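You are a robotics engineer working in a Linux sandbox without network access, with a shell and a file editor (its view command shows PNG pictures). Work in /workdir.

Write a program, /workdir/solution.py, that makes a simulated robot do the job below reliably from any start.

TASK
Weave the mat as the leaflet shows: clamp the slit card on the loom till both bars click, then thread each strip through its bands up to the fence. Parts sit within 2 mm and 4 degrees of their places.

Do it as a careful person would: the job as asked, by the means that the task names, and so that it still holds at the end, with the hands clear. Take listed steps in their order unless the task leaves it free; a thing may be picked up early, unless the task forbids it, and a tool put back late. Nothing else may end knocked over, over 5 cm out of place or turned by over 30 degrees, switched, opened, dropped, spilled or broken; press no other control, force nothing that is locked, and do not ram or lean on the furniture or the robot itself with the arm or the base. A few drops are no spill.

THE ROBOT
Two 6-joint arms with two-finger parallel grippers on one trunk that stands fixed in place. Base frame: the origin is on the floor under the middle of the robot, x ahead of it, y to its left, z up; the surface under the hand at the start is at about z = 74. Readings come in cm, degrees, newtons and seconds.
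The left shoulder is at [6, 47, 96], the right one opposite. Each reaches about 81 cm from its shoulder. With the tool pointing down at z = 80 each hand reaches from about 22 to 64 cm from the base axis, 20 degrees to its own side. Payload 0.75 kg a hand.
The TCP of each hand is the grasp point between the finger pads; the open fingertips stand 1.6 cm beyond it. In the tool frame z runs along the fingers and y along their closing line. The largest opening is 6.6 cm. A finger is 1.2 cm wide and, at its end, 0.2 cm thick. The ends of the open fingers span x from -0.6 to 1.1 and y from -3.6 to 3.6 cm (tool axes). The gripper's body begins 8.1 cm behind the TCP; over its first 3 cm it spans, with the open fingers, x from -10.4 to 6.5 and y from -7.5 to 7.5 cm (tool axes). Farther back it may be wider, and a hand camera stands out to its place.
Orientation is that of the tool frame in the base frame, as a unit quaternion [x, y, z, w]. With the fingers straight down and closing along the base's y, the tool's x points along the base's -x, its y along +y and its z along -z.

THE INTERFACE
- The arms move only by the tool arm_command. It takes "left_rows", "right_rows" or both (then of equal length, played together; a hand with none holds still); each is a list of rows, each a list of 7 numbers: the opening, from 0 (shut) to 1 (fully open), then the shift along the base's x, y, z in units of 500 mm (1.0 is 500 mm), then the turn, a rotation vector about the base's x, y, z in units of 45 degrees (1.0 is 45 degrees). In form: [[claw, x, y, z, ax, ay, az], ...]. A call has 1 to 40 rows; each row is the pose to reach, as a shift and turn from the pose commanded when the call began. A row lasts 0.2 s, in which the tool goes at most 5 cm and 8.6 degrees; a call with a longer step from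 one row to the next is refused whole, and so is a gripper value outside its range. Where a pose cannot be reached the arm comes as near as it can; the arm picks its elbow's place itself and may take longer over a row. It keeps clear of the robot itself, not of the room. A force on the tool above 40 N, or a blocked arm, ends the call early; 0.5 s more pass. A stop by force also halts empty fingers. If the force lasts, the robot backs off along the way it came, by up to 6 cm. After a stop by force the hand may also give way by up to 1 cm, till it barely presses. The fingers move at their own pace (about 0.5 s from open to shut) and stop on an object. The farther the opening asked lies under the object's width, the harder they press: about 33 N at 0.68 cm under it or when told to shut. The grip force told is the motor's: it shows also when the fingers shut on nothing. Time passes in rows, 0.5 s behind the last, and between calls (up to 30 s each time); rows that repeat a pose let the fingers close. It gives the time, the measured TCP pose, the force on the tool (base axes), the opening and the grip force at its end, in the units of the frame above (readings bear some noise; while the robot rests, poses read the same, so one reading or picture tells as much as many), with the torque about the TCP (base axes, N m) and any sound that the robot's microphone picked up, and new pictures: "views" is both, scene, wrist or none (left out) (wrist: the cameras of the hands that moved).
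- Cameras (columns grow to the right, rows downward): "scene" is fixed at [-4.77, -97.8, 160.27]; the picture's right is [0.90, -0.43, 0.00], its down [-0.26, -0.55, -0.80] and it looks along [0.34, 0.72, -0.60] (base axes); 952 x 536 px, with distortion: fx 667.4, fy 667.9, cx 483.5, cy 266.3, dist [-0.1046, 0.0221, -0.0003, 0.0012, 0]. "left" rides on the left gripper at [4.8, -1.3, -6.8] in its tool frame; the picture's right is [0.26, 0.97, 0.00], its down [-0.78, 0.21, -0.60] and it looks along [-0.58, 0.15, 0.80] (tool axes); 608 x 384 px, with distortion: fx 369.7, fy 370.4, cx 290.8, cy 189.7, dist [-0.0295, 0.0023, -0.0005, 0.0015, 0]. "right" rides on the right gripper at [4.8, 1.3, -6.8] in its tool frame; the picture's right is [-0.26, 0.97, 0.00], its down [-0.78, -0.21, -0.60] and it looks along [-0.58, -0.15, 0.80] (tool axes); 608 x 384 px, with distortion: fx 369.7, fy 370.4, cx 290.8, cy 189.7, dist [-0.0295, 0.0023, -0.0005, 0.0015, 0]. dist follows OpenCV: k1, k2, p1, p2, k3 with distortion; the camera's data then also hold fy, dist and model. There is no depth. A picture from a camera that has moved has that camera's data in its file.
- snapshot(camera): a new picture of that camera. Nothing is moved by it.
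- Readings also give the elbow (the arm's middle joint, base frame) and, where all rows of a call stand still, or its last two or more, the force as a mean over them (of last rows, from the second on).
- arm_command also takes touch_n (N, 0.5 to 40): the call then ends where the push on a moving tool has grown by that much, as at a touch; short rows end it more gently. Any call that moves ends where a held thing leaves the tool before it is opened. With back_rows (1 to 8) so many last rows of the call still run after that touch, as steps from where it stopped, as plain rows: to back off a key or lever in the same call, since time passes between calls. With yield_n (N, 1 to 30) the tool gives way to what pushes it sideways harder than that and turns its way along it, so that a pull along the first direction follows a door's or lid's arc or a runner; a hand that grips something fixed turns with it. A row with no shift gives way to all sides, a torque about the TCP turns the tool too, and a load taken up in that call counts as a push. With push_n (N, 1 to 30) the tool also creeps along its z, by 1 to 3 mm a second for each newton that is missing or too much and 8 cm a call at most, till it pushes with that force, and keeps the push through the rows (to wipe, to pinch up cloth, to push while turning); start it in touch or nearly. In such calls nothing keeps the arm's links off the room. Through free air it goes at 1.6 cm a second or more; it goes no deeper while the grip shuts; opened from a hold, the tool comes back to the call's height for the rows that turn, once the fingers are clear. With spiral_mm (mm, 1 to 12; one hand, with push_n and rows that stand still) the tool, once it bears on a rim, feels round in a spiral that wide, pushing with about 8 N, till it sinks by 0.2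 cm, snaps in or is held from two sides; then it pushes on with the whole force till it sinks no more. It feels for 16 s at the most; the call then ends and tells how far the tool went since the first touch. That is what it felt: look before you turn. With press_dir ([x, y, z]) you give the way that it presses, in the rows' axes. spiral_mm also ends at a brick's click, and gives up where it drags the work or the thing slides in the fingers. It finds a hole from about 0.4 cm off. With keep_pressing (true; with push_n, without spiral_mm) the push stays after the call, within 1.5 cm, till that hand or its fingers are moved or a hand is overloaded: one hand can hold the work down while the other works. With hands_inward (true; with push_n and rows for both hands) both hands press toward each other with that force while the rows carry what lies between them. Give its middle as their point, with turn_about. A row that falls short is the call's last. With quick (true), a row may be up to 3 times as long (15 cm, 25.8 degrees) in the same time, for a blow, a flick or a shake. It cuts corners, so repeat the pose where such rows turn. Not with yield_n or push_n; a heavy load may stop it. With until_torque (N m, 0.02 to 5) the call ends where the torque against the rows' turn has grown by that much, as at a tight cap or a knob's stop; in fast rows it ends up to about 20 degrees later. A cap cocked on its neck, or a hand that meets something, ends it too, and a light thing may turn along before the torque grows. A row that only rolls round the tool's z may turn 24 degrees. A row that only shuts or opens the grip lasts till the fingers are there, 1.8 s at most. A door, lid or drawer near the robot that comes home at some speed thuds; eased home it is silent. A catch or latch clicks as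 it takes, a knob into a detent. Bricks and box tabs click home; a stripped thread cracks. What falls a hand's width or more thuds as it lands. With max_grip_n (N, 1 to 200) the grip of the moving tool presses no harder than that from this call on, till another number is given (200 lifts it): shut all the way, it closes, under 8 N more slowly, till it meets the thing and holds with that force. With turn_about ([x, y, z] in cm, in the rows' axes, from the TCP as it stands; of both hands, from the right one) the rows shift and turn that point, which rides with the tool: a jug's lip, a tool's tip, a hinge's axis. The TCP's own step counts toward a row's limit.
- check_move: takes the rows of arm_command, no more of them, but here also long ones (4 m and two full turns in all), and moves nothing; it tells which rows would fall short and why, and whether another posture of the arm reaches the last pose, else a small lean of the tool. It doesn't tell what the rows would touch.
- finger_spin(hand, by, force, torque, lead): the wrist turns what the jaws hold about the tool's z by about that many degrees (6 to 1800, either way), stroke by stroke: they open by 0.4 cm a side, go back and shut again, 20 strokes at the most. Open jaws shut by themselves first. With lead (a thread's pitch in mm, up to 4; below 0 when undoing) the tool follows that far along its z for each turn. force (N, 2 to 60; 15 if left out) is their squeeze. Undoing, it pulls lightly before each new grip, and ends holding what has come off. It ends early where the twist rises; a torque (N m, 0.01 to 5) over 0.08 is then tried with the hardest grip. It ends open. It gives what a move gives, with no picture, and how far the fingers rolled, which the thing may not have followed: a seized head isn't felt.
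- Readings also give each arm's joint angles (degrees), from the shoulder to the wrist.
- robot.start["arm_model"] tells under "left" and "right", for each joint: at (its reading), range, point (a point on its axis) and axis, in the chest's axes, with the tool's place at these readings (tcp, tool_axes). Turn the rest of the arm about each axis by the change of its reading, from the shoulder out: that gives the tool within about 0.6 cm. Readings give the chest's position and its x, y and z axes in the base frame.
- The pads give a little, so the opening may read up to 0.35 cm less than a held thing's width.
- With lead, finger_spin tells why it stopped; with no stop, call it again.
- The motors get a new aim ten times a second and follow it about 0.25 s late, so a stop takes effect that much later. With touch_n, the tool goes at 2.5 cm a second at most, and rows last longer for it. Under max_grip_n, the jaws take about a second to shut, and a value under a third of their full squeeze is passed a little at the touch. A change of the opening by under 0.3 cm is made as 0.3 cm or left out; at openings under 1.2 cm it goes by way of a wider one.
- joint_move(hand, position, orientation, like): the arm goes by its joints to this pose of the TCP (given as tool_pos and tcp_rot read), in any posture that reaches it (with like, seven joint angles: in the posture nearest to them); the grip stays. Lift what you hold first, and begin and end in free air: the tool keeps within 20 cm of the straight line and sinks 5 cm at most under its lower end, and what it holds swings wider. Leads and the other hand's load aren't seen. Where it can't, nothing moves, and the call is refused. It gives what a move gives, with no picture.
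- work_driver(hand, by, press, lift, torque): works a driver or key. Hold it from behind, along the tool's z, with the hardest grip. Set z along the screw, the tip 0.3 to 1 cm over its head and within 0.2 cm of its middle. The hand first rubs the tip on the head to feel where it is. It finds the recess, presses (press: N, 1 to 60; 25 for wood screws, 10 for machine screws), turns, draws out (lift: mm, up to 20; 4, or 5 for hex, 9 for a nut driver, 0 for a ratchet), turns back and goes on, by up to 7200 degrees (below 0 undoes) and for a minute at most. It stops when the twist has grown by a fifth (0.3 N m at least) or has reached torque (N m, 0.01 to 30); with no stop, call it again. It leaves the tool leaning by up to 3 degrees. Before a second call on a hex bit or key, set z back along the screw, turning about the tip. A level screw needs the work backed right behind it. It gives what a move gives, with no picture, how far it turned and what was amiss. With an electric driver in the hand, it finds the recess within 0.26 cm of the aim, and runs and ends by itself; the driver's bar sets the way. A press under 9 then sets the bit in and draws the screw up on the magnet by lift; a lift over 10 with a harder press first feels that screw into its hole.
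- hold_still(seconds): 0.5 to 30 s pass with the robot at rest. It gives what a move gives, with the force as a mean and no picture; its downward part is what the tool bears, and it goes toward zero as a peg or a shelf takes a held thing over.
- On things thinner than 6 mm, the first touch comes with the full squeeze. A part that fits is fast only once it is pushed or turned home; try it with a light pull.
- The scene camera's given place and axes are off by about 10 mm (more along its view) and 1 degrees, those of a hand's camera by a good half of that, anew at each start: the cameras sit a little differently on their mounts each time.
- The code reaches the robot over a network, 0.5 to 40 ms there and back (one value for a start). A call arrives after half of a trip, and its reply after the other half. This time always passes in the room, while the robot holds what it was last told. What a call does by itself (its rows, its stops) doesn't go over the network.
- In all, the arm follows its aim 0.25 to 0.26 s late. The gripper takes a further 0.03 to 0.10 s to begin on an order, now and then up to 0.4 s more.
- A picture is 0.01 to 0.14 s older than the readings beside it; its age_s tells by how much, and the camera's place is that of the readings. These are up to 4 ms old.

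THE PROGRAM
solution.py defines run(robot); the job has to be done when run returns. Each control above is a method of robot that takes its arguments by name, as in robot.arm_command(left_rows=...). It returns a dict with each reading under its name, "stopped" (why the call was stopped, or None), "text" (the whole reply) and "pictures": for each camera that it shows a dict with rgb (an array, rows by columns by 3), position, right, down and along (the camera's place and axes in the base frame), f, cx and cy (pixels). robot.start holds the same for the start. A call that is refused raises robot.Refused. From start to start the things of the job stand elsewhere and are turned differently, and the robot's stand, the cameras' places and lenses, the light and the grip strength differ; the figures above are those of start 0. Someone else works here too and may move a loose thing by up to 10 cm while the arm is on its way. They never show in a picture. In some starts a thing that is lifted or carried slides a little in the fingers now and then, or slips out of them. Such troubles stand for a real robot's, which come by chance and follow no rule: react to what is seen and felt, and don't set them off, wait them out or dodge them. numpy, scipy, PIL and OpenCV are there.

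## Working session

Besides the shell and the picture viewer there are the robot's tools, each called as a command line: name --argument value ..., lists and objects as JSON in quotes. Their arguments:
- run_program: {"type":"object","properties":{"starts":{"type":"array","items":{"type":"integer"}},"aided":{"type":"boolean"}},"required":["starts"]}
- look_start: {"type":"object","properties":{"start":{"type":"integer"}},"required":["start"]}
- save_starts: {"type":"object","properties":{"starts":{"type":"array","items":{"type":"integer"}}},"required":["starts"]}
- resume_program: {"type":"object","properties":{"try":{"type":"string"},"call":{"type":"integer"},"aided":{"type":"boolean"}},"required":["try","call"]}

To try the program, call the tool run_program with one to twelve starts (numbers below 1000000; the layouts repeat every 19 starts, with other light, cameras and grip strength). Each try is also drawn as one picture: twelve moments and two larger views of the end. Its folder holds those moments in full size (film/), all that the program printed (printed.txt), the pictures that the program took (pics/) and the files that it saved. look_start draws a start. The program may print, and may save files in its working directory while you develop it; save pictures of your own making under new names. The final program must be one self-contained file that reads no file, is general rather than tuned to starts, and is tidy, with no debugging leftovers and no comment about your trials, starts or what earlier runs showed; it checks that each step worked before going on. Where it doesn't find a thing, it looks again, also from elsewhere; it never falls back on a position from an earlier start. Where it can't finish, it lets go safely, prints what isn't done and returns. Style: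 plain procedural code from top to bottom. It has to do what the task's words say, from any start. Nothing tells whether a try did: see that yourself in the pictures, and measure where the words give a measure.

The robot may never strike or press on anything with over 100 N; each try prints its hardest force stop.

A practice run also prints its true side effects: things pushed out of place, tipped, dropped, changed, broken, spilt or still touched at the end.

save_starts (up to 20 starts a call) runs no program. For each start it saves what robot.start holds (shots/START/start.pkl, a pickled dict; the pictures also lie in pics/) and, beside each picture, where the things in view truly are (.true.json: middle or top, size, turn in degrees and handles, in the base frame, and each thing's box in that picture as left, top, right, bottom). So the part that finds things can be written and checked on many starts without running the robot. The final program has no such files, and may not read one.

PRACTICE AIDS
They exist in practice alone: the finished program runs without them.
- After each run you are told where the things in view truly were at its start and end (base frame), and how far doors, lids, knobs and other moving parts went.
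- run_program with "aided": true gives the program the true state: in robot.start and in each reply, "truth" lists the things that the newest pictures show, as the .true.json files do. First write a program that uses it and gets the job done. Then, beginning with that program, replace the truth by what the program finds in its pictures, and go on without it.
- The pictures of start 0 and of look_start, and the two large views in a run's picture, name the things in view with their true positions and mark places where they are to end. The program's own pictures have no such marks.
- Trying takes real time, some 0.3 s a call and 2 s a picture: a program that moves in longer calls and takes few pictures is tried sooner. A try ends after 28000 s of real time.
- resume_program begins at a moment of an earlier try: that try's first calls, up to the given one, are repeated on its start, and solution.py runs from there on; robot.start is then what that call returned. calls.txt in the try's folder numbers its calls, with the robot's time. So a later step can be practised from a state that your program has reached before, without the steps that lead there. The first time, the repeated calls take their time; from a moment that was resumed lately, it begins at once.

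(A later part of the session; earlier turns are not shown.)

```bash
cd /workdir; cat > show_truth.py <<'E'
import json,pickle,sys
for s in range(20):
    d=json.load(open(f'shots/{s}/pics/000_scene.true.json'))
    st=pickle.load(open(f'shots/{s}/start.pkl','rb'))
    print('==',s,st['left_tool_pos'],st['right_tool_pos'],st['chest position'] if 'chest position' in st else '', st['pictures']['scene']['position'])
    for t in d['things']:
        print('   ',t['name'],t.get('centre'),t.get('size'),t.get('yaw'),t.get('tilt'),t.get('foot_top_z'))
E
python3 show_truth.py; python3 -c "
import pickle
st=pickle.load(open('shots/0/start.pkl','rb'))
for k,v in st.items():
    if k!='pictures': print(k,v)
print({k:v for k,v in st['pictures']['left'].items() if k!='rgb'})
"
```

```text
== 0 [34.99, 5.01, 103.05] [36.48, -20.29, 103.66] [0.01, -0.0, 96.0] [ -4.77 -97.8  160.27]
    slit card [45.5, 24.6, 75.9] [14.0, 22.4, 2.0] -88.0 0 [74.9, 76.9]
    red card strip [46.4, -17.6, 75.9] [16.4, 1.7, 2.0] -88.0 0 [74.9, 76.9]
    blue card strip [29.1, -10.4, 75.9] [16.4, 1.7, 2.0] 91.0 0 [74.9, 76.9]
    yellow card strip [56.0, -17.6, 75.9] [16.4, 1.7, 2.0] -92.0 0 [74.9, 76.9]
    red card strip [30.5, -28.4, 75.7] [16.4, 1.7, 2.0] 91.0 5 [73.9, 77.5]
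    blue card strip [51.2, -17.6, 75.9] [16.4, 1.7, 2.0] -90.0 0 [74.9, 76.9]
    yellow card strip [41.6, -17.6, 75.9] [16.4, 1.7, 2.0] -92.0 0 [74.9, 76.9]
    clamp bar [61.0, 24.6, 75.6] [13.2, 1.6, 1.4] -93.0 0 [74.9, 76.3]
    clamp bar [65.2, -22.8, 75.6] [13.2, 1.6, 1.4] 8.0 0 [74.9, 76.3]
    weaving loom [45.5, 3.1, 76.9] [20.0, 24.0, 4.1] -90.0 0 [74.9, 79.0]
    weaving board [56.5, 3.6, 74.4] [60.0, 58.0, 0.9] -90.0 0 [74.0, 74.9]
    yellow painting t-shirt [58.2, -37.5, 79.2] None None None None
    folded yellow t-shirt [59.0, -38.4, 77.1] [18.9, 22.9, 2.1] -89.0 0 [76.1, 78.2]
    folded yellow t-shirt [60.0, -38.0, 75.0] [18.9, 22.9, 2.1] -91.0 0 [73.8, 76.2]
    mat leaflet [74.9, 3.6, 88.2] [42.0, 19.3, 26.5] -90.0 0 [74.9, 101.4]
== 1 [35.18, 2.9, 102.1] [30.25, -18.37, 109.26] [0.0, -0.01, 95.99] [ -19.51 -107.33  205.16]
    slit card [45.5, 19.6, 75.9] [14.0, 22.4, 2.0] -88.0 0 [74.9, 76.9]
    red card strip [46.4, -22.6, 75.9] [16.4, 1.7, 2.0] -88.0 0 [74.9, 76.9]
    blue card strip [29.0, -10.7, 75.9] [16.4, 1.7, 2.0] 91.0 0 [74.9, 76.9]
    yellow card strip [56.0, -22.6, 75.9] [16.4, 1.7, 2.0] -92.0 0 [74.9, 76.9]
    red card strip [36.8, -22.6, 75.9] [16.4, 1.7, 2.0] -88.0 0 [74.9, 76.9]
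    blue card strip [51.2, -22.6, 75.9] [16.4, 1.7, 2.0] -90.0 0 [74.9, 76.9]
    yellow card strip [41.6, -22.6, 75.9] [16.4, 1.7, 2.0] -92.0 0 [74.9, 76.9]
    clamp bar [61.0, 19.6, 75.6] [13.2, 1.6, 1.4] -93.0 0 [74.9, 76.3]
    clamp bar [61.0, -22.4, 75.6] [13.2, 1.6, 1.4] -87.0 0 [74.9, 76.3]
    weaving loom [45.5, -1.9, 76.9] [20.0, 24.0, 4.1] -90.0 0 [74.9, 79.0]
    weaving board [56.5, -1.4, 74.4] [60.0, 58.0, 0.9] -90.0 0 [74.0, 74.9]
    mat leaflet [74.9, -1.4, 88.2] [42.0, 19.3, 26.5] -90.0 0 [74.9, 101.4]
== 2 [34.75, 6.03, 98.75] [45.65, -34.96, 100.4] [-0.0, 0.02, 96.0] [-23.02  75.41 219.59]
    slit card [55.5, 19.6, 75.9] [14.0, 22.4, 2.0] -88.0 0 [74.9, 76.9]
    red card strip [56.4, -22.6, 75.9] [16.4, 1.7, 2.0] -88.0 0 [74.9, 76.9]
    blue card strip [42.0, -22.6, 75.9] [16.4, 1.7, 2.0] -90.0 0 [74.9, 76.9]
    yellow card strip [66.0, -22.6, 75.9] [16.4, 1.7, 2.0] -92.0 0 [74.9, 76.9]
    red card strip [46.8, -22.6, 75.9] [16.4, 1.7, 2.0] -88.0 0 [74.9, 76.9]
    blue card strip [61.2, -22.6, 75.9] [16.4, 1.7, 2.0] -90.0 0 [74.9, 76.9]
    yellow card strip [34.7, -16.7, 75.0] [16.4, 1.7, 2.0] 100.0 0 [74.0, 76.0]
    clamp bar [71.0, 19.6, 75.6] [13.2, 1.6, 1.4] -93.0 0 [74.9, 76.3]
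    clamp bar [71.0, -22.4, 75.6] [13.2, 1.6, 1.4] -87.0 0 [74.9, 76.3]
    weaving loom [55.5, -1.9, 76.9] [20.0, 24.0, 4.1] -90.0 0 [74.9, 79.0]
    yellow painting t-shirt [68.2, -42.5, 79.2] None None None None
    folded yellow t-shirt [69.0, -43.4, 77.1] [18.9, 22.9, 2.1] -89.0 0 [76.1, 78.2]
    folded yellow t-shirt [70.0, -43.0, 75.0] [18.9, 22.9, 2.1] -91.0 0 [73.8, 76.2]
    weaving board [66.5, -1.4, 74.4] [60.0, 58.0, 0.9] -90.0 0 [74.0, 74.9]
    white wavy ring [64.0, -61.8, 74.5] [9.5, 9.5, 1.0] -38.0 0 [74.0, 75.0]
== 3 [33.44, 11.37, 99.92] [31.13, -16.8, 106.49] [-0.02, -0.0, 96.01] [  9.75  77.11 138.55]
    slit card [40.5, 29.6, 75.9] [14.0, 22.4, 2.0] -88.0 0 [74.9, 76.9]
    red card strip [41.4, -12.6, 75.9] [16.4, 1.7, 2.0] -88.0 0 [74.9, 76.9]
    blue card strip [27.3, -21.4, 75.9] [16.4, 1.7, 2.0] 73.0 0 [74.9, 76.9]
    yellow card strip [51.0, -12.6, 75.9] [16.4, 1.7, 2.0] -92.0 0 [74.9, 76.9]
    red card strip [33.3, -20.0, 75.9] [16.4, 1.7, 2.0] -90.0 0 [74.9, 76.9]
    blue card strip [46.2, -12.6, 75.9] [16.4, 1.7, 2.0] -90.0 0 [74.9, 76.9]
    yellow card strip [36.6, -12.6, 75.9] [16.4, 1.7, 2.0] -92.0 0 [74.9, 76.9]
    clamp bar [56.0, 29.6, 75.6] [13.2, 1.6, 1.4] -93.0 0 [74.9, 76.3]
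    clamp bar [56.0, -12.4, 75.6] [13.2, 1.6, 1.4] -87.0 0 [74.9, 76.3]
    weaving loom [40.5, 8.1, 76.9] [20.0, 24.0, 4.1] -90.0 0 [74.9, 79.0]
    weaving board [51.5, 8.6, 74.4] [60.0, 58.0, 0.9] -90.0 0 [74.0, 74.9]
    yellow painting t-shirt [53.2, -32.5, 79.2] None None None None
    mat leaflet [69.9, 8.6, 88.2] [42.0, 19.3, 26.5] -90.0 0 [74.9, 101.4]
    folded yellow t-shirt [54.0, -33.4, 77.1] [18.9, 22.9, 2.1] -89.0 0 [76.1, 78.2]
    folded yellow t-shirt [55.0, -33.0, 75.0] [18.9, 22.9, 2.1] -91.0 0 [73.8, 76.2]
== 4 [35.18, 2.51, 96.53] [42.79, -37.69, 101.62] [-0.01, -0.02, 96.0] [ 12.48 -95.46 181.38]
    slit card [50.5, 14.6, 75.9] [14.0, 22.4, 2.0] -88.0 0 [74.9, 76.9]
    red card strip [33.3, -36.0, 76.0] [16.4, 1.7, 2.0] -94.0 7 [74.0, 77.9]
    blue card strip [37.0, -27.6, 75.9] [16.4, 1.7, 2.0] -90.0 0 [74.9, 76.9]
    yellow card strip [61.0, -27.6, 75.9] [16.4, 1.7, 2.0] -92.0 0 [74.9, 76.9]
    red card strip [41.8, -27.6, 75.9] [16.4, 1.7, 2.0] -88.0 0 [74.9, 76.9]
    blue card strip [56.2, -27.6, 75.9] [16.4, 1.7, 2.0] -90.0 0 [74.9, 76.9]
    yellow card strip [28.8, -34.7, 75.0] [16.4, 1.7, 2.0] 89.0 0 [74.0, 76.0]
    clamp bar [66.0, 14.6, 75.6] [13.2, 1.6, 1.4] -93.0 0 [74.9, 76.3]
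    clamp bar [66.0, -27.4, 75.6] [13.2, 1.6, 1.4] -87.0 0 [74.9, 76.3]
    weaving loom [50.5, -6.9, 76.9] [20.0, 24.0, 4.1] -90.0 0 [74.9, 79.0]
    yellow painting t-shirt [63.2, -47.5, 79.2] None None None None
    folded yellow t-shirt [64.0, -48.4, 77.1] [18.9, 22.9, 2.1] -89.0 0 [76.1, 78.2]
    weaving board [61.5, -6.4, 74.4] [60.0, 58.0, 0.9] -90.0 0 [74.0, 74.9]
    folded yellow t-shirt [65.0, -48.0, 75.0] [18.9, 22.9, 2.1] -91.0 0 [73.8, 76.2]
    white wavy ring [59.0, -66.8, 74.5] [9.5, 9.5, 1.0] -38.0 0 [74.0, 75.0]
== 5 [33.19, 12.2, 102.91] [35.85, -21.46, 104.83] [-0.0, 0.0, 96.0] [ 17.68 -50.83 164.08]
    slit card [51.5, 28.6, 75.9] [14.0, 22.4, 2.0] 91.0 0 [74.9, 76.9]
    red card strip [51.4, -12.6, 75.9] [16.4, 1.7, 2.0] -88.0 0 [74.9, 76.9]
    blue card strip [29.0, -20.6, 75.0] [16.4, 1.7, 2.0] -87.0 0 [74.0, 76.0]
    yellow card strip [61.0, -12.6, 75.9] [16.4, 1.7, 2.0] -92.0 0 [74.9, 76.9]
    red card strip [31.5, 2.3, 75.7] [16.4, 1.7, 2.0] -105.0 14 [74.0, 77.4]
    blue card strip [39.2, -17.3, 75.9] [16.4, 1.7, 2.0] 92.0 0 [74.9, 76.9]
    yellow card strip [46.6, -12.6, 75.9] [16.4, 1.7, 2.0] -92.0 0 [74.9, 76.9]
    clamp bar [66.0, 29.6, 75.6] [13.2, 1.6, 1.4] -93.0 0 [74.9, 76.3]
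    clamp bar [66.0, -12.4, 75.6] [13.2, 1.6, 1.4] -87.0 0 [74.9, 76.3]
    weaving loom [50.5, 8.1, 76.9] [20.0, 24.0, 4.1] -90.0 0 [74.9, 79.0]
    yellow painting t-shirt [63.2, -32.5, 79.2] None None None None
    weaving board [61.5, 8.6, 74.4] [60.0, 58.0, 0.9] -90.0 0 [74.0, 74.9]
    folded yellow t-shirt [64.0, -33.4, 77.1] [18.9, 22.9, 2.1] -89.0 0 [76.1, 78.2]
    folded yellow t-shirt [65.0, -33.0, 75.0] [18.9, 22.9, 2.1] -91.0 0 [73.8, 76.2]
== 6 [28.79, -0.6, 99.78] [41.36, -42.99, 105.67] [-0.02, -0.01, 96.0] [-11.76 -86.26 183.22]
    slit card [45.5, 14.6, 75.9] [14.0, 22.4, 2.0] -88.0 0 [74.9, 76.9]
    red card strip [46.4, -27.6, 75.9] [16.4, 1.7, 2.0] -88.0 0 [74.9, 76.9]
    blue card strip [25.3, -27.3, 75.0] [16.4, 1.7, 2.0] -99.0 0 [74.0, 76.0]
    yellow card strip [56.0, -27.6, 75.9] [16.4, 1.7, 2.0] -92.0 0 [74.9, 76.9]
    red card strip [32.8, -37.2, 75.8] [16.4, 1.7, 2.0] -84.0 6 [74.0, 77.6]
    blue card strip [51.2, -27.6, 75.9] [16.4, 1.7, 2.0] -90.0 0 [74.9, 76.9]
    yellow card strip [41.6, -27.6, 75.9] [16.4, 1.7, 2.0] -92.0 0 [74.9, 76.9]
    clamp bar [61.0, 14.6, 75.6] [13.2, 1.6, 1.4] -93.0 0 [74.9, 76.3]
    clamp bar [61.0, -27.4, 75.6] [13.2, 1.6, 1.4] -87.0 0 [74.9, 76.3]
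    weaving loom [45.5, -6.9, 76.9] [20.0, 24.0, 4.1] -90.0 0 [74.9, 79.0]
    yellow painting t-shirt [58.2, -47.5, 79.2] None None None None
    folded yellow t-shirt [59.0, -48.4, 77.1] [18.9, 22.9, 2.1] -89.0 0 [76.1, 78.2]
    folded yellow t-shirt [60.0, -48.0, 75.0] [18.9, 22.9, 2.1] -91.0 0 [73.8, 76.2]
    weaving board [56.5, -6.4, 74.4] [60.0, 58.0, 0.9] -90.0 0 [74.0, 74.9]
    white wavy ring [54.0, -66.8, 74.5] [9.5, 9.5, 1.0] -38.0 0 [74.0, 75.0]
== 7 [33.88, 10.14, 104.49] [42.08, -30.5, 105.82] [-0.02, 0.0, 95.99] [ -7.15 -47.13 153.23]
    slit card [45.5, 24.6, 75.9] [14.0, 22.4, 2.0] -88.0 0 [74.9, 76.9]
    red card strip [46.4, -17.6, 75.9] [16.4, 1.7, 2.0] -88.0 0 [74.9, 76.9]
    blue card strip [32.0, -17.6, 75.9] [16.4, 1.7, 2.0] -90.0 0 [74.9, 76.9]
    yellow card strip [56.0, -17.6, 75.9] [16.4, 1.7, 2.0] -92.0 0 [74.9, 76.9]
    red card strip [36.8, -17.6, 75.9] [16.4, 1.7, 2.0] -88.0 0 [74.9, 76.9]
    blue card strip [28.3, -11.6, 75.9] [16.4, 1.7, 2.0] -87.0 0 [74.9, 76.9]
    yellow card strip [41.6, -17.6, 75.9] [16.4, 1.7, 2.0] -92.0 0 [74.9, 76.9]
    clamp bar [61.0, 24.6, 75.6] [13.2, 1.6, 1.4] -93.0 0 [74.9, 76.3]
    clamp bar [61.0, -17.4, 75.6] [13.2, 1.6, 1.4] -87.0 0 [74.9, 76.3]
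    weaving loom [45.5, 3.1, 76.9] [20.0, 24.0, 4.1] -90.0 0 [74.9, 79.0]
    yellow painting t-shirt [58.2, -37.5, 79.2] None None None None
    folded yellow t-shirt [59.0, -38.4, 77.1] [18.9, 22.9, 2.1] -89.0 0 [76.1, 78.2]
    folded yellow t-shirt [60.0, -38.0, 75.0] [18.9, 22.9, 2.1] -91.0 0 [73.8, 76.2]
    weaving board [56.5, 3.6, 74.4] [60.0, 58.0, 0.9] -90.0 0 [74.0, 74.9]
    white wavy ring [54.0, -56.8, 74.5] [9.5, 9.5, 1.0] -38.0 0 [74.0, 75.0]
== 8 [34.95, 4.69, 99.79] [30.98, -17.16, 109.74] [0.0, 0.01, 96.01] [ 11.23 -67.59 147.03]
    slit card [50.5, 24.6, 75.9] [14.0, 22.4, 2.0] -88.0 0 [74.9, 76.9]
    red card strip [51.4, -17.6, 75.9] [16.4, 1.7, 2.0] -88.0 0 [74.9, 76.9]
    blue card strip [33.8, -26.1, 75.9] [16.4, 1.7, 2.0] -114.0 7 [74.0, 77.9]
    yellow card strip [61.0, -17.6, 75.9] [16.4, 1.7, 2.0] -92.0 0 [74.9, 76.9]
    red card strip [41.8, -17.6, 75.9] [16.4, 1.7, 2.0] -88.0 0 [74.9, 76.9]
    blue card strip [56.2, -17.6, 75.9] [16.4, 1.7, 2.0] -90.0 0 [74.9, 76.9]
    yellow card strip [46.6, -17.6, 75.9] [16.4, 1.7, 2.0] -92.0 0 [74.9, 76.9]
    clamp bar [66.0, 24.6, 75.6] [13.2, 1.6, 1.4] -93.0 0 [74.9, 76.3]
    clamp bar [66.0, -17.4, 75.6] [13.2, 1.6, 1.4] -87.0 0 [74.9, 76.3]
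    weaving loom [50.5, 3.1, 76.9] [20.0, 24.0, 4.1] -90.0 0 [74.9, 79.0]
    weaving board [61.5, 3.6, 74.4] [60.0, 58.0, 0.9] -90.0 0 [74.0, 74.9]
== 9 [33.51, 11.01, 99.87] [34.23, -24.04, 108.67] [0.01, 0.01, 95.99] [-26.83  74.88 222.04]
    slit card [50.5, 24.6, 75.9] [14.0, 22.4, 2.0] -88.0 0 [74.9, 76.9]
    red card strip [31.1, -13.8, 75.5] [16.4, 1.7, 2.0] 97.0 17 [74.0, 77.0]
    blue card strip [37.0, -17.6, 75.9] [16.4, 1.7, 2.0] -90.0 0 [74.9, 76.9]
    yellow card strip [61.0, -17.6, 75.9] [16.4, 1.7, 2.0] -92.0 0 [74.9, 76.9]
    red card strip [39.9, -24.4, 75.9] [16.4, 1.7, 2.0] -90.0 0 [74.9, 76.9]
    blue card strip [56.2, -17.6, 75.9] [16.4, 1.7, 2.0] -90.0 0 [74.9, 76.9]
    yellow card strip [46.6, -17.6, 75.9] [16.4, 1.7, 2.0] -92.0 0 [74.9, 76.9]
    clamp bar [66.0, 24.6, 75.6] [13.2, 1.6, 1.4] -93.0 0 [74.9, 76.3]
    clamp bar [66.0, -17.4, 75.6] [13.2, 1.6, 1.4] -87.0 0 [74.9, 76.3]
    weaving loom [50.5, 3.1, 76.9] [20.0, 24.0, 4.1] -90.0 0 [74.9, 79.0]
    weaving board [61.5, 3.6, 74.4] [60.0, 58.0, 0.9] -90.0 0 [74.0, 74.9]
    yellow painting t-shirt [63.2, -37.5, 79.2] None None None None
== 10 [28.76, -1.93, 99.71] [30.71, -33.12, 104.48] [0.0, -0.0, 96.0] [  7.23 -79.11 190.08]
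    slit card [45.5, 14.6, 75.9] [14.0, 22.4, 2.0] -88.0 0 [74.9, 76.9]
    red card strip [46.4, -27.6, 75.9] [16.4, 1.7, 2.0] -88.0 0 [74.9, 76.9]
    blue card strip [32.0, -27.6, 75.9] [16.4, 1.7, 2.0] -90.0 0 [74.9, 76.9]
    yellow card strip [56.0, -27.6, 75.9] [16.4, 1.7, 2.0] -92.0 0 [74.9, 76.9]
    red card strip [36.8, -31.8, 75.9] [16.4, 1.7, 2.0] -89.0 0 [74.9, 76.9]
    blue card strip [51.2, -27.6, 75.9] [16.4, 1.7, 2.0] -90.0 0 [74.9, 76.9]
    yellow card strip [41.6, -27.6, 75.9] [16.4, 1.7, 2.0] -92.0 0 [74.9, 76.9]
    clamp bar [61.0, 14.6, 75.6] [13.2, 1.6, 1.4] -93.0 0 [74.9, 76.3]
    clamp bar [61.0, -27.4, 75.6] [13.2, 1.6, 1.4] -87.0 0 [74.9, 76.3]
    weaving loom [45.5, -6.9, 76.9] [20.0, 24.0, 4.1] -90.0 0 [74.9, 79.0]
    weaving board [56.5, -6.4, 74.4] [60.0, 58.0, 0.9] -90.0 0 [74.0, 74.9]
    yellow painting t-shirt [58.2, -47.5, 79.2] None None None None
    folded yellow t-shirt [59.0, -48.4, 77.1] [18.9, 22.9, 2.1] -89.0 0 [76.1, 78.2]
    folded yellow t-shirt [60.0, -48.0, 75.0] [18.9, 22.9, 2.1] -91.0 0 [73.8, 76.2]
== 11 [33.9, 10.08, 103.59] [42.52, -28.48, 99.68] [-0.0, -0.01, 96.01] [ 26.6    6.79 180.85]
    slit card [50.5, 24.6, 75.9] [14.0, 22.4, 2.0] -88.0 0 [74.9, 76.9]
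    red card strip [51.4, -17.6, 75.9] [16.4, 1.7, 2.0] -88.0 0 [74.9, 76.9]
    blue card strip [31.4, -25.1, 75.6] [16.4, 1.7, 2.0] 78.0 17 [73.9, 77.3]
    yellow card strip [61.0, -17.6, 75.9] [16.4, 1.7, 2.0] -92.0 0 [74.9, 76.9]
    red card strip [41.8, -17.6, 75.9] [16.4, 1.7, 2.0] -88.0 0 [74.9, 76.9]
    blue card strip [56.2, -17.6, 75.9] [16.4, 1.7, 2.0] -90.0 0 [74.9, 76.9]
    yellow card strip [33.4, -4.1, 75.9] [16.4, 1.7, 2.0] -70.0 0 [74.9, 76.9]
    clamp bar [66.0, 24.6, 75.6] [13.2, 1.6, 1.4] -93.0 0 [74.9, 76.3]
    clamp bar [66.0, -17.4, 75.6] [13.2, 1.6, 1.4] -87.0 0 [74.9, 76.3]
    yellow painting t-shirt [63.2, -37.5, 79.2] None None None None
    weaving loom [50.5, 3.1, 76.9] [20.0, 24.0, 4.1] -90.0 0 [74.9, 79.0]
    folded yellow t-shirt [64.0, -38.4, 77.1] [18.9, 22.9, 2.1] -89.0 0 [76.1, 78.2]
    folded yellow t-shirt [65.0, -38.0, 75.0] [18.9, 22.9, 2.1] -91.0 0 [73.8, 76.2]
    weaving board [61.5, 3.6, 74.4] [60.0, 58.0, 0.9] -90.0 0 [74.0, 74.9]
    white wavy ring [59.0, -56.8, 74.5] [9.5, 9.5, 1.0] -38.0 0 [74.0, 75.0]
== 12 [35.08, 3.57, 103.07] [35.38, -26.77, 109.46] [0.01, -0.0, 95.99] [-25.78 -77.86 172.95]
    slit card [45.5, 19.6, 75.9] [14.0, 22.4, 2.0] -88.0 0 [74.9, 76.9]
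    red card strip [46.4, -22.6, 75.9] [16.4, 1.7, 2.0] -88.0 0 [74.9, 76.9]
    blue card strip [29.8, -28.6, 75.9] [16.4, 1.7, 2.0] -85.0 0 [74.9, 76.9]
    yellow card strip [56.0, -22.6, 75.9] [16.4, 1.7, 2.0] -92.0 0 [74.9, 76.9]
    red card strip [35.3, -28.0, 75.9] [16.4, 1.7, 2.0] 87.0 0 [74.9, 76.9]
    blue card strip [51.2, -22.6, 75.9] [16.4, 1.7, 2.0] -90.0 0 [74.9, 76.9]
    yellow card strip [41.6, -22.6, 75.9] [16.4, 1.7, 2.0] -92.0 0 [74.9, 76.9]
    clamp bar [61.0, 19.6, 75.6] [13.2, 1.6, 1.4] -93.0 0 [74.9, 76.3]
    clamp bar [61.0, -22.4, 75.6] [13.2, 1.6, 1.4] -87.0 0 [74.9, 76.3]
    weaving loom [45.5, -1.9, 76.9] [20.0, 24.0, 4.1] -90.0 0 [74.9, 79.0]
    weaving board [56.5, -1.4, 74.4] [60.0, 58.0, 0.9] -90.0 0 [74.0, 74.9]
    yellow painting t-shirt [58.2, -42.5, 79.2] None None None None
    folded yellow t-shirt [59.0, -43.4, 77.1] [18.9, 22.9, 2.1] -89.0 0 [76.1, 78.2]
    mat leaflet [74.9, -1.4, 88.2] [42.0, 19.3, 26.5] -90.0 0 [74.9, 101.4]
== 13 [34.22, 8.63, 99.8] [35.86, -21.42, 102.07] [-0.01, -0.0, 96.0] [-16.13 -99.7  215.08]
    slit card [50.5, 24.6, 75.9] [14.0, 22.4, 2.0] -88.0 0 [74.9, 76.9]
    red card strip [51.4, -17.6, 75.9] [16.4, 1.7, 2.0] -88.0 0 [74.9, 76.9]
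    blue card strip [38.4, -17.4, 75.9] [16.4, 1.7, 2.0] 83.0 0 [74.9, 76.9]
    yellow card strip [61.0, -17.6, 75.9] [16.4, 1.7, 2.0] -92.0 0 [74.9, 76.9]
    red card strip [30.0, -25.5, 75.0] [16.4, 1.7, 2.0] 90.0 0 [74.0, 76.0]
    blue card strip [56.2, -17.6, 75.9] [16.4, 1.7, 2.0] -90.0 0 [74.9, 76.9]
    yellow card strip [46.6, -17.6, 75.9] [16.4, 1.7, 2.0] -92.0 0 [74.9, 76.9]
    clamp bar [66.0, 24.6, 75.6] [13.2, 1.6, 1.4] -93.0 0 [74.9, 76.3]
    clamp bar [66.0, -17.4, 75.6] [13.2, 1.6, 1.4] -87.0 0 [74.9, 76.3]
    weaving loom [50.5, 3.1, 76.9] [20.0, 24.0, 4.1] -90.0 0 [74.9, 79.0]
    weaving board [61.5, 3.6, 74.4] [60.0, 58.0, 0.9] -90.0 0 [74.0, 74.9]
    yellow painting t-shirt [63.2, -37.5, 79.2] None None None None
    folded yellow t-shirt [64.0, -38.4, 77.1] [18.9, 22.9, 2.1] -89.0 0 [76.1, 78.2]
    folded yellow t-shirt [65.0, -38.0, 75.0] [18.9, 22.9, 2.1] -91.0 0 [73.8, 76.2]
== 14 [28.72, 3.35, 103.49] [33.1, -25.55, 106.54] [0.01, -0.01, 96.01] [ 19.09  65.15 146.46]
    slit card [45.5, 19.6, 75.9] [14.0, 22.4, 2.0] -88.0 0 [74.9, 76.9]
    red card strip [46.4, -22.6, 75.9] [16.4, 1.7, 2.0] -88.0 0 [74.9, 76.9]
    blue card strip [27.1, -8.6, 75.9] [16.4, 1.7, 2.0] -62.0 0 [74.9, 76.9]
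    yellow card strip [56.0, -22.6, 75.9] [16.4, 1.7, 2.0] -92.0 0 [74.9, 76.9]
    red card strip [35.3, -34.4, 75.6] [16.4, 1.7, 2.0] 93.0 5 [73.9, 77.3]
    blue card strip [51.2, -22.6, 75.9] [16.4, 1.7, 2.0] -90.0 0 [74.9, 76.9]
    yellow card strip [41.6, -22.6, 75.9] [16.4, 1.7, 2.0] -92.0 0 [74.9, 76.9]
    clamp bar [61.0, 19.6, 75.6] [13.2, 1.6, 1.4] -93.0 0 [74.9, 76.3]
    clamp bar [61.0, -22.4, 75.6] [13.2, 1.6, 1.4] -87.0 0 [74.9, 76.3]
    weaving loom [45.5, -1.9, 76.9] [20.0, 24.0, 4.1] -90.0 0 [74.9, 79.0]
    weaving board [56.5, -1.4, 74.4] [60.0, 58.0, 0.9] -90.0 0 [74.0, 74.9]
    yellow painting t-shirt [58.2, -42.5, 79.2] None None None None
    folded yellow t-shirt [59.0, -43.4, 77.1] [18.9, 22.9, 2.1] -89.0 0 [76.1, 78.2]
    folded yellow t-shirt [60.0, -43.0, 75.0] [18.9, 22.9, 2.1] -91.0 0 [73.8, 76.2]
== 15 [28.78, 1.99, 103.78] [36.75, -32.87, 103.18] [0.01, 0.0, 96.02] [-36.44 -95.85 206.23]
    slit card [50.5, 14.6, 75.9] [14.0, 22.4, 2.0] -88.0 0 [74.9, 76.9]
    red card strip [51.4, -27.6, 75.9] [16.4, 1.7, 2.0] -88.0 0 [74.9, 76.9]
    blue card strip [34.7, -28.4, 75.9] [16.4, 1.7, 2.0] 96.0 0 [74.9, 76.9]
    yellow card strip [61.0, -27.6, 75.9] [16.4, 1.7, 2.0] -92.0 0 [74.9, 76.9]
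    red card strip [41.8, -27.6, 75.9] [16.4, 1.7, 2.0] -88.0 0 [74.9, 76.9]
    blue card strip [29.0, -26.6, 75.0] [16.4, 1.7, 2.0] 89.0 0 [74.0, 76.0]
    yellow card strip [46.6, -27.6, 75.9] [16.4, 1.7, 2.0] -92.0 0 [74.9, 76.9]
    clamp bar [69.9, 20.4, 75.6] [13.2, 1.6, 1.4] -157.0 0 [74.9, 76.3]
    clamp bar [66.0, -27.4, 75.6] [13.2, 1.6, 1.4] -87.0 0 [74.9, 76.3]
    weaving loom [50.5, -6.9, 76.9] [20.0, 24.0, 4.1] -90.0 0 [74.9, 79.0]
    yellow painting t-shirt [63.2, -47.5, 79.2] None None None None
    folded yellow t-shirt [64.0, -48.4, 77.1] [18.9, 22.9, 2.1] -89.0 0 [76.1, 78.2]
    folded yellow t-shirt [65.0, -48.0, 75.0] [18.9, 22.9, 2.1] -91.0 0 [73.8, 76.2]
    weaving board [61.5, -6.4, 74.4] [60.0, 58.0, 0.9] -90.0 0 [74.0, 74.9]
== 16 [34.96, 4.8, 99.76] [36.85, -19.57, 102.35] [-0.02, -0.01, 96.01] [ 17.31 -51.05 165.16]
    slit card [50.5, 24.6, 75.9] [14.0, 22.4, 2.0] -88.0 0 [74.9, 76.9]
    red card strip [51.4, -17.6, 75.9] [16.4, 1.7, 2.0] -88.0 0 [74.9, 76.9]
    blue card strip [30.4, -24.5, 75.0] [16.4, 1.7, 2.0] 105.0 0 [74.0, 76.0]
    yellow card strip [61.0, -17.6, 75.9] [16.4, 1.7, 2.0] -92.0 0 [74.9, 76.9]
    red card strip [41.8, -17.6, 75.9] [16.4, 1.7, 2.0] -88.0 0 [74.9, 76.9]
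    blue card strip [56.2, -17.6, 75.9] [16.4, 1.7, 2.0] -90.0 0 [74.9, 76.9]
    yellow card strip [46.6, -17.6, 75.9] [16.4, 1.7, 2.0] -92.0 0 [74.9, 76.9]
    clamp bar [66.0, 24.6, 75.6] [13.2, 1.6, 1.4] -93.0 0 [74.9, 76.3]
    clamp bar [66.0, -17.4, 75.6] [13.2, 1.6, 1.4] -87.0 0 [74.9, 76.3]
    weaving loom [50.5, 3.1, 76.9] [20.0, 24.0, 4.1] -90.0 0 [74.9, 79.0]
    weaving board [61.5, 3.6, 74.4] [60.0, 58.0, 0.9] -90.0 0 [74.0, 74.9]
    yellow painting t-shirt [63.2, -37.5, 79.2] None None None None
    folded yellow t-shirt [64.0, -38.4, 77.1] [18.9, 22.9, 2.1] -89.0 0 [76.1, 78.2]
    folded yellow t-shirt [65.0, -38.0, 75.0] [18.9, 22.9, 2.1] -91.0 0 [73.8, 76.2]
== 17 [35.16, 2.55, 99.71] [35.79, -32.31, 112.18] [-0.01, 0.01, 95.99] [  -7.05 -105.92  152.77]
    slit card [40.5, 14.6, 75.9] [14.0, 22.4, 2.0] -88.0 0 [74.9, 76.9]
    red card strip [41.4, -27.6, 75.9] [16.4, 1.7, 2.0] -88.0 0 [74.9, 76.9]
    blue card strip [27.0, -27.6, 75.9] [16.4, 1.7, 2.0] -90.0 0 [74.9, 76.9]
    yellow card strip [51.0, -27.6, 75.9] [16.4, 1.7, 2.0] -92.0 0 [74.9, 76.9]
    red card strip [31.8, -27.6, 75.9] [16.4, 1.7, 2.0] -88.0 0 [74.9, 76.9]
    blue card strip [46.2, -27.6, 75.9] [16.4, 1.7, 2.0] -90.0 0 [74.9, 76.9]
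    yellow card strip [36.6, -27.6, 75.9] [16.4, 1.7, 2.0] -92.0 0 [74.9, 76.9]
    clamp bar [56.0, 14.6, 75.6] [13.2, 1.6, 1.4] -93.0 0 [74.9, 76.3]
    clamp bar [56.0, -27.4, 75.6] [13.2, 1.6, 1.4] -87.0 0 [74.9, 76.3]
    weaving loom [40.5, -6.9, 76.9] [20.0, 24.0, 4.1] -90.0 0 [74.9, 79.0]
    weaving board [51.5, -6.4, 74.4] [60.0, 58.0, 0.9] -90.0 0 [74.0, 74.9]
    mat leaflet [69.9, -6.4, 88.2] [42.0, 19.3, 26.5] -90.0 0 [74.9, 101.4]
    yellow painting t-shirt [53.2, -47.5, 79.2] None None None None
    folded yellow t-shirt [54.0, -48.4, 77.1] [18.9, 22.9, 2.1] -89.0 0 [76.1, 78.2]
    folded yellow t-shirt [55.0, -48.0, 75.0] [18.9, 22.9, 2.1] -91.0 0 [73.8, 76.2]
== 18 [28.67, -3.13, 99.67] [33.93, -32.57, 106.31] [0.01, 0.01, 96.01] [-93.33 111.99 216.83]
    slit card [40.5, 14.6, 75.9] [14.0, 22.4, 2.0] -88.0 0 [74.9, 76.9]
    red card strip [41.4, -27.6, 75.9] [16.4, 1.7, 2.0] -88.0 0 [74.9, 76.9]
    blue card strip [27.0, -27.6, 75.9] [16.4, 1.7, 2.0] -90.0 0 [74.9, 76.9]
    yellow card strip [51.0, -27.6, 75.9] [16.4, 1.7, 2.0] -92.0 0 [74.9, 76.9]
    red card strip [31.8, -27.6, 75.9] [16.4, 1.7, 2.0] -88.0 0 [74.9, 76.9]
    blue card strip [46.2, -27.6, 75.9] [16.4, 1.7, 2.0] -90.0 0 [74.9, 76.9]
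    yellow card strip [36.6, -27.6, 75.9] [16.4, 1.7, 2.0] -92.0 0 [74.9, 76.9]
    clamp bar [56.0, 14.6, 75.6] [13.2, 1.6, 1.4] -93.0 0 [74.9, 76.3]
    clamp bar [56.0, -27.4, 75.6] [13.2, 1.6, 1.4] -87.0 0 [74.9, 76.3]
    weaving loom [40.5, -6.9, 76.9] [20.0, 24.0, 4.1] -90.0 0 [74.9, 79.0]
    weaving board [51.5, -6.4, 74.4] [60.0, 58.0, 0.9] -90.0 0 [74.0, 74.9]
    yellow painting t-shirt [53.2, -47.5, 79.2] None None None None
    folded yellow t-shirt [54.0, -48.4, 77.1] [18.9, 22.9, 2.1] -89.0 0 [76.1, 78.2]
    folded yellow t-shirt [55.0, -48.0, 75.0] [18.9, 22.9, 2.1] -91.0 0 [73.8, 76.2]
    mat leaflet [69.9, -6.4, 88.2] [42.0, 19.3, 26.5] -90.0 0 [74.9, 101.4]
== 19 [28.76, 3.41, 107.17] [34.67, -23.37, 108.02] [-0.0, -0.0, 95.99] [ -73.48 -127.2   227.23]
    slit card [45.5, 24.6, 75.9] [14.0, 22.4, 2.0] -88.0 0 [74.9, 76.9]
    red card strip [46.4, -17.6, 75.9] [16.4, 1.7, 2.0] -88.0 0 [74.9, 76.9]
    blue card strip [29.1, -10.4, 75.9] [16.4, 1.7, 2.0] 91.0 0 [74.9, 76.9]
    yellow card strip [56.0, -17.6, 75.9] [16.4, 1.7, 2.0] -92.0 0 [74.9, 76.9]
    red card strip [30.5, -28.4, 75.7] [16.4, 1.7, 2.0] 91.0 5 [73.9, 77.5]
    blue card strip [51.2, -17.6, 75.9] [16.4, 1.7, 2.0] -90.0 0 [74.9, 76.9]
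    yellow card strip [41.6, -17.6, 75.9] [16.4, 1.7, 2.0] -92.0 0 [74.9, 76.9]
    clamp bar [61.0, 24.6, 75.6] [13.2, 1.6, 1.4] -93.0 0 [74.9, 76.3]
    clamp bar [65.2, -22.8, 75.6] [13.2, 1.6, 1.4] 8.0 0 [74.9, 76.3]
    weaving loom [45.5, 3.1, 76.9] [20.0, 24.0, 4.1] -90.0 0 [74.9, 79.0]
    yellow painting t-shirt [58.2, -37.5, 79.2] None None None None
    folded yellow t-shirt [59.0, -38.4, 77.1] [18.9, 22.9, 2.1] -89.0 0 [76.1, 78.2]
    weaving board [56.5, 3.6, 74.4] [60.0, 58.0, 0.9] -90.0 0 [74.0, 74.9]
    folded yellow t-shirt [60.0, -38.0, 75.0] [18.9, 22.9, 2.1] -91.0 0 [73.8, 76.2]
stopped None
text time: 0.0
left_tool_pos: [34.99, 5.01, 103.05]
left_tcp_rot: [0.002, 1.0, 0.01, -0.007]
left_contact_force: [-1.1, 1.7, 0.1]
left_wrist_torque: [-0.03, -0.02, 0.03]
left_finger_gap: 6.59
left_finger_force: 0.1
left_joint angles: [55.4, 35.0, 0.0, 43.8, 0.1, 102.6, 55.1]
left_elbow: [18.5, 28.8, 117.2]
right_tool_pos: [36.48, -20.29, 103.66]
right_tcp_rot: [-0.003, 1.0, -0.007, -0.009]
right_contact_force: [-0.2, 0.6, 0.4]
right_wrist_torque: [-0.01, -0.01, 0.01]
right_finger_gap: 6.59
right_finger_force: 0.1
right_joint angles: [41.2, 9.8, 0.0, 81.9, 0.0, 89.5, 40.9]
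right_elbow: [14.3, -39.79, 124.52]
chest position: [0.01, -0.0, 96.0]
chest axes: [[1.0, 0.0, 0.0], [0.0, 1.0, 0.0], [0.0, 0.0, 1.0]]
time 0.0
left_tool_pos [34.99, 5.01, 103.05]
left_tcp_rot [0.002, 1.0, 0.01, -0.007]
left_contact_force [-1.1, 1.7, 0.1]
left_wrist_torque [-0.03, -0.02, 0.03]
left_finger_gap 6.59
left_finger_force 0.1
left_joint angles [55.4, 35.0, 0.0, 43.8, 0.1, 102.6, 55.1]
left_elbow [18.5, 28.8, 117.2]
right_tool_pos [36.48, -20.29, 103.66]
right_tcp_rot [-0.003, 1.0, -0.007, -0.009]
right_contact_force [-0.2, 0.6, 0.4]
right_wrist_torque [-0.01, -0.01, 0.01]
right_finger_gap 6.59
right_finger_force 0.1
right_joint angles [41.2, 9.8, 0.0, 81.9, 0.0, 89.5, 40.9]
right_elbow [14.3, -39.79, 124.52]
chest position [0.01, -0.0, 96.0]
chest axes [[1.0, 0.0, 0.0], [0.0, 1.0, 0.0], [0.0, 0.0, 1.0]]
arm_model {'left': {'at': [55.37, 34.96, 0.0, 43.82, 0.06, 102.61, 55.12], 'range': [[-175.0, 175.0], [-104.0, 70.0], [0.0, 0.0], [2.0, 178.0], [-175.0, 175.0], [-105.0, 126.0], [-175.0, 175.0]], 'point': [[6.0, 47.0, -4.81], [6.0, 47.0, 0.0], [6.0, 47.0, 0.0], [18.54, 28.84, 21.17], [29.69, 12.7, 25.06], [35.26, 4.62, 27.01], [35.11, 4.83, 16.54]], 'axis': [[0.0, 0.0, -1.0], [0.8229, 0.5683, 0.0], [0.0, 0.0, 0.0], [0.8229, 0.5683, 0.0], [-0.5574, 0.8071, -0.1945], [0.823, 0.5681, -0.001], [0.0147, -0.0195, 0.9997]], 'slides': [False, False, False, False, False, False, False], 'tcp': [34.98, 5.01, 7.04], 'tool_axes': [[-0.9999, 0.0036, 0.014], [0.0039, 0.9998, 0.0195], [-0.0139, 0.0195, -0.9997]]}, 'right': {'at': [41.21, 9.82, 0.0, 81.92, 0.05, 89.53, 40.86], 'range': [[-175.0, 175.0], [-104.0, 70.0], [0.0, 0.0], [2.0, 178.0], [-175.0, 175.0], [-105.0, 126.0], [-175.0, 175.0]], 'point': [[6.0, -47.0, -4.8], [6.0, -47.0, 0.0], [6.0, -47.0, 0.0], [14.27, -39.76,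 28.54], [29.31, -26.59, 27.93], [36.83, -20.01, 27.63], [36.64, -20.16, 17.16]], 'axis': [[0.0, 0.0, 1.0], [-0.6588, 0.7524, 0.0], [0.0, 0.0, 0.0], [-0.6588, 0.7524, 0.0], [0.752, 0.6584, -0.0305], [-0.6587, 0.7524, 0.0009], [-0.0174, -0.0141, -0.9998]], 'slides': [False, False, False, False, False, False, False], 'tcp': [36.49, -20.29, 7.66], 'tool_axes': [[-0.9998, -0.0051, 0.0166], [-0.0053, 0.9999, -0.014], [-0.0166, -0.014, -0.9998]]}}
{'position': array([ 30.35,   3.6 , 109.96]), 'right': array([-0.2522,  0.9674,  0.0232]), 'down': array([0.7852, 0.1906, 0.5891]), 'along': array([ 0.5655,  0.1668, -0.8077]), 'f': 369.7, 'cx': 290.8, 'cy': 189.7, 'fy': 370.4, 'dist': array([-0.0295,  0.0023, -0.0005,  0.0015,  0.    ]), 'model': 'radial', 'age_s': 0.03}
```

```bash
cd /workdir; mkdir -p my; cat > m1.py <<'E'
import pickle,cv2,numpy as np
ims=[]
for s in [1,2,3,5,7,11]:
    st=pickle.load(open(f'shots/{s}/start.pkl','rb'))
    im=st['pictures']['scene']['rgb']; print(im.shape, st['pictures']['scene']['f'], st['pictures']['left']['rgb'].shape, st['pictures']['left']['f'])
    ims.append(cv2.resize(im[:,:,::-1],(952,536)))
cv2.imwrite('my/a.png',np.vstack([np.hstack(ims[i:i+2]) for i in (0,2,4)]))
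for s in range(20):
    st=pickle.load(open(f'shots/{s}/start.pkl','rb'))
    print(s,[(k,v['rgb'].shape,v['f'],v.get('fy'),v['cx'],v['cy'],v.get('model'),v.get('dist')) for k,v in st['pictures'].items() if k!='right'])
E
python3 m1.py
```

```text
(536, 952, 3) 667.4 (384, 608, 3) 369.7
(536, 952, 3) 667.4 (384, 608, 3) 369.7
(536, 952, 3) 667.4 (384, 608, 3) 369.7
(536, 952, 3) 570.3 (384, 608, 3) 369.7
(536, 952, 3) 667.4 (384, 608, 3) 369.7
(536, 952, 3) 667.4 (384, 608, 3) 369.7
0 [('scene', (536, 952, 3), 667.4, 667.9, 483.5, 266.3, 'radial', array([-0.1046,  0.0221, -0.0003,  0.0012,  0.    ])), ('left', (384, 608, 3), 369.7, 370.4, 290.8, 189.7, 'radial', array([-0.0295,  0.0023, -0.0005,  0.0015,  0.    ]))]
1 [('scene', (536, 952, 3), 667.4, 667.9, 483.5, 266.3, 'radial', array([-0.1046,  0.0221, -0.0003,  0.0012,  0.    ])), ('left', (384, 608, 3), 369.7, 370.4, 290.8, 189.7, 'radial', array([-0.0295,  0.0023, -0.0005,  0.0015,  0.    ]))]
2 [('scene', (536, 952, 3), 667.4, 667.9, 483.5, 266.3, 'radial', array([-0.1046,  0.0221, -0.0003,  0.0012,  0.    ])), ('left', (384, 608, 3), 369.7, 370.4, 290.8, 189.7, 'radial', array([-0.0295,  0.0023, -0.0005,  0.0015,  0.    ]))]
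3 [('scene', (536, 952, 3), 667.4, 667.9, 483.5, 266.3, 'radial', array([-0.1046,  0.0221, -0.0003,  0.0012,  0.    ])), ('left', (384, 608, 3), 369.7, 370.4, 290.8, 189.7, 'radial', array([-0.0295,  0.0023, -0.0005,  0.0015,  0.    ]))]
4 [('scene', (536, 952, 3), 667.4, 667.9, 483.5, 266.3, 'radial', array([-0.1046,  0.0221, -0.0003,  0.0012,  0.    ])), ('left', (384, 608, 3), 369.7, 370.4, 290.8, 189.7, 'radial', array([-0.0295,  0.0023, -0.0005,  0.0015,  0.    ]))]
5 [('scene', (536, 952, 3), 570.3, 570.7, 483.5, 266.3, 'radial', array([-0.1046,  0.0221, -0.0003,  0.0012,  0.    ])), ('left', (384, 608, 3), 369.7, 370.4, 290.8, 189.7, 'radial', array([-0.0295,  0.0023, -0.0005,  0.0015,  0.    ]))]
6 [('scene', (536, 952, 3), 667.4, 667.9, 483.5, 266.3, 'radial', array([-0.1046,  0.0221, -0.0003,  0.0012,  0.    ])), ('left', (384, 608, 3), 369.7, 370.4, 290.8, 189.7, 'radial', array([-0.0295,  0.0023, -0.0005,  0.0015,  0.    ]))]
7 [('scene', (536, 952, 3), 667.4, 667.9, 483.5, 266.3, 'radial', array([-0.1046,  0.0221, -0.0003,  0.0012,  0.    ])), ('left', (384, 608, 3), 369.7, 370.4, 290.8, 189.7, 'radial', array([-0.0295,  0.0023, -0.0005,  0.0015,  0.    ]))]
8 [('scene', (536, 952, 3), 665.0, 665.5, 483.5, 266.3, 'radial', array([-0.1046,  0.0221, -0.0003,  0.0012,  0.    ])), ('left', (384, 608, 3), 369.7, 370.4, 290.8, 189.7, 'radial', array([-0.0295,  0.0023, -0.0005,  0.0015,  0.    ]))]
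9 [('scene', (536, 952, 3), 667.4, 667.9, 483.5, 266.3, 'radial', array([-0.1046,  0.0221, -0.0003,  0.0012,  0.    ])), ('left', (384, 608, 3), 369.7, 370.4, 290.8, 189.7, 'radial', array([-0.0295,  0.0023, -0.0005,  0.0015,  0.    ]))]
10 [('scene', (536, 952, 3), 667.4, 667.9, 483.5, 266.3, 'radial', array([-0.1046,  0.0221, -0.0003,  0.0012,  0.    ])), ('left', (384, 608, 3), 369.7, 370.4, 290.8, 189.7, 'radial', array([-0.0295,  0.0023, -0.0005,  0.0015,  0.    ]))]
11 [('scene', (536, 952, 3), 667.4, 667.9, 483.5, 266.3, 'radial', array([-0.1046,  0.0221, -0.0003,  0.0012,  0.    ])), ('left', (384, 608, 3), 369.7, 370.4, 290.8, 189.7, 'radial', array([-0.0295,  0.0023, -0.0005,  0.0015,  0.    ]))]
12 [('scene', (536, 952, 3), 667.4, 667.9, 483.5, 266.3, 'radial', array([-0.1046,  0.0221, -0.0003,  0.0012,  0.    ])), ('left', (384, 608, 3), 369.7, 370.4, 290.8, 189.7, 'radial', array([-0.0295,  0.0023, -0.0005,  0.0015,  0.    ]))]
13 [('scene', (536, 952, 3), 667.4, 667.9, 483.5, 266.3, 'radial', array([-0.1046,  0.0221, -0.0003,  0.0012,  0.    ])), ('left', (384, 608, 3), 369.7, 370.4, 290.8, 189.7, 'radial', array([-0.0295,  0.0023, -0.0005,  0.0015,  0.    ]))]
14 [('scene', (536, 952, 3), 553.0, 553.3, 483.5, 266.3, 'radial', array([-0.1046,  0.0221, -0.0003,  0.0012,  0.    ])), ('left', (384, 608, 3), 369.7, 370.4, 290.8, 189.7, 'radial', array([-0.0295,  0.0023, -0.0005,  0.0015,  0.    ]))]
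15 [('scene', (536, 952, 3), 667.4, 667.9, 483.5, 266.3, 'radial', array([-0.1046,  0.0221, -0.0003,  0.0012,  0.    ])), ('left', (384, 608, 3), 369.7, 370.4, 290.8, 189.7, 'radial', array([-0.0295,  0.0023, -0.0005,  0.0015,  0.    ]))]
16 [('scene', (536, 952, 3), 580.0, 580.4, 483.5, 266.3, 'radial', array([-0.1046,  0.0221, -0.0003,  0.0012,  0.    ])), ('left', (384, 608, 3), 369.7, 370.4, 290.8, 189.7, 'radial', array([-0.0295,  0.0023, -0.0005,  0.0015,  0.    ]))]
17 [('scene', (536, 952, 3), 667.4, 667.9, 483.5, 266.3, 'radial', array([-0.1046,  0.0221, -0.0003,  0.0012,  0.    ])), ('left', (384, 608, 3), 369.7, 370.4, 290.8, 189.7, 'radial', array([-0.0295,  0.0023, -0.0005,  0.0015,  0.    ]))]
18 [('scene', (536, 952, 3), 667.4, 667.9, 483.5, 266.3, 'radial', array([-0.1046,  0.0221, -0.0003,  0.0012,  0.    ])), ('left', (384, 608, 3), 369.7, 370.4, 290.8, 189.7, 'radial', array([-0.0295,  0.0023, -0.0005,  0.0015,  0.    ]))]
19 [('scene', (536, 952, 3), 667.4, 667.9, 483.5, 266.3, 'radial', array([-0.1046,  0.0221, -0.0003,  0.0012,  0.    ])), ('left', (384, 608, 3), 369.7, 370.4, 290.8, 189.7, 'radial', array([-0.0295,  0.0023, -0.0005,  0.0015,  0.    ]))]
```

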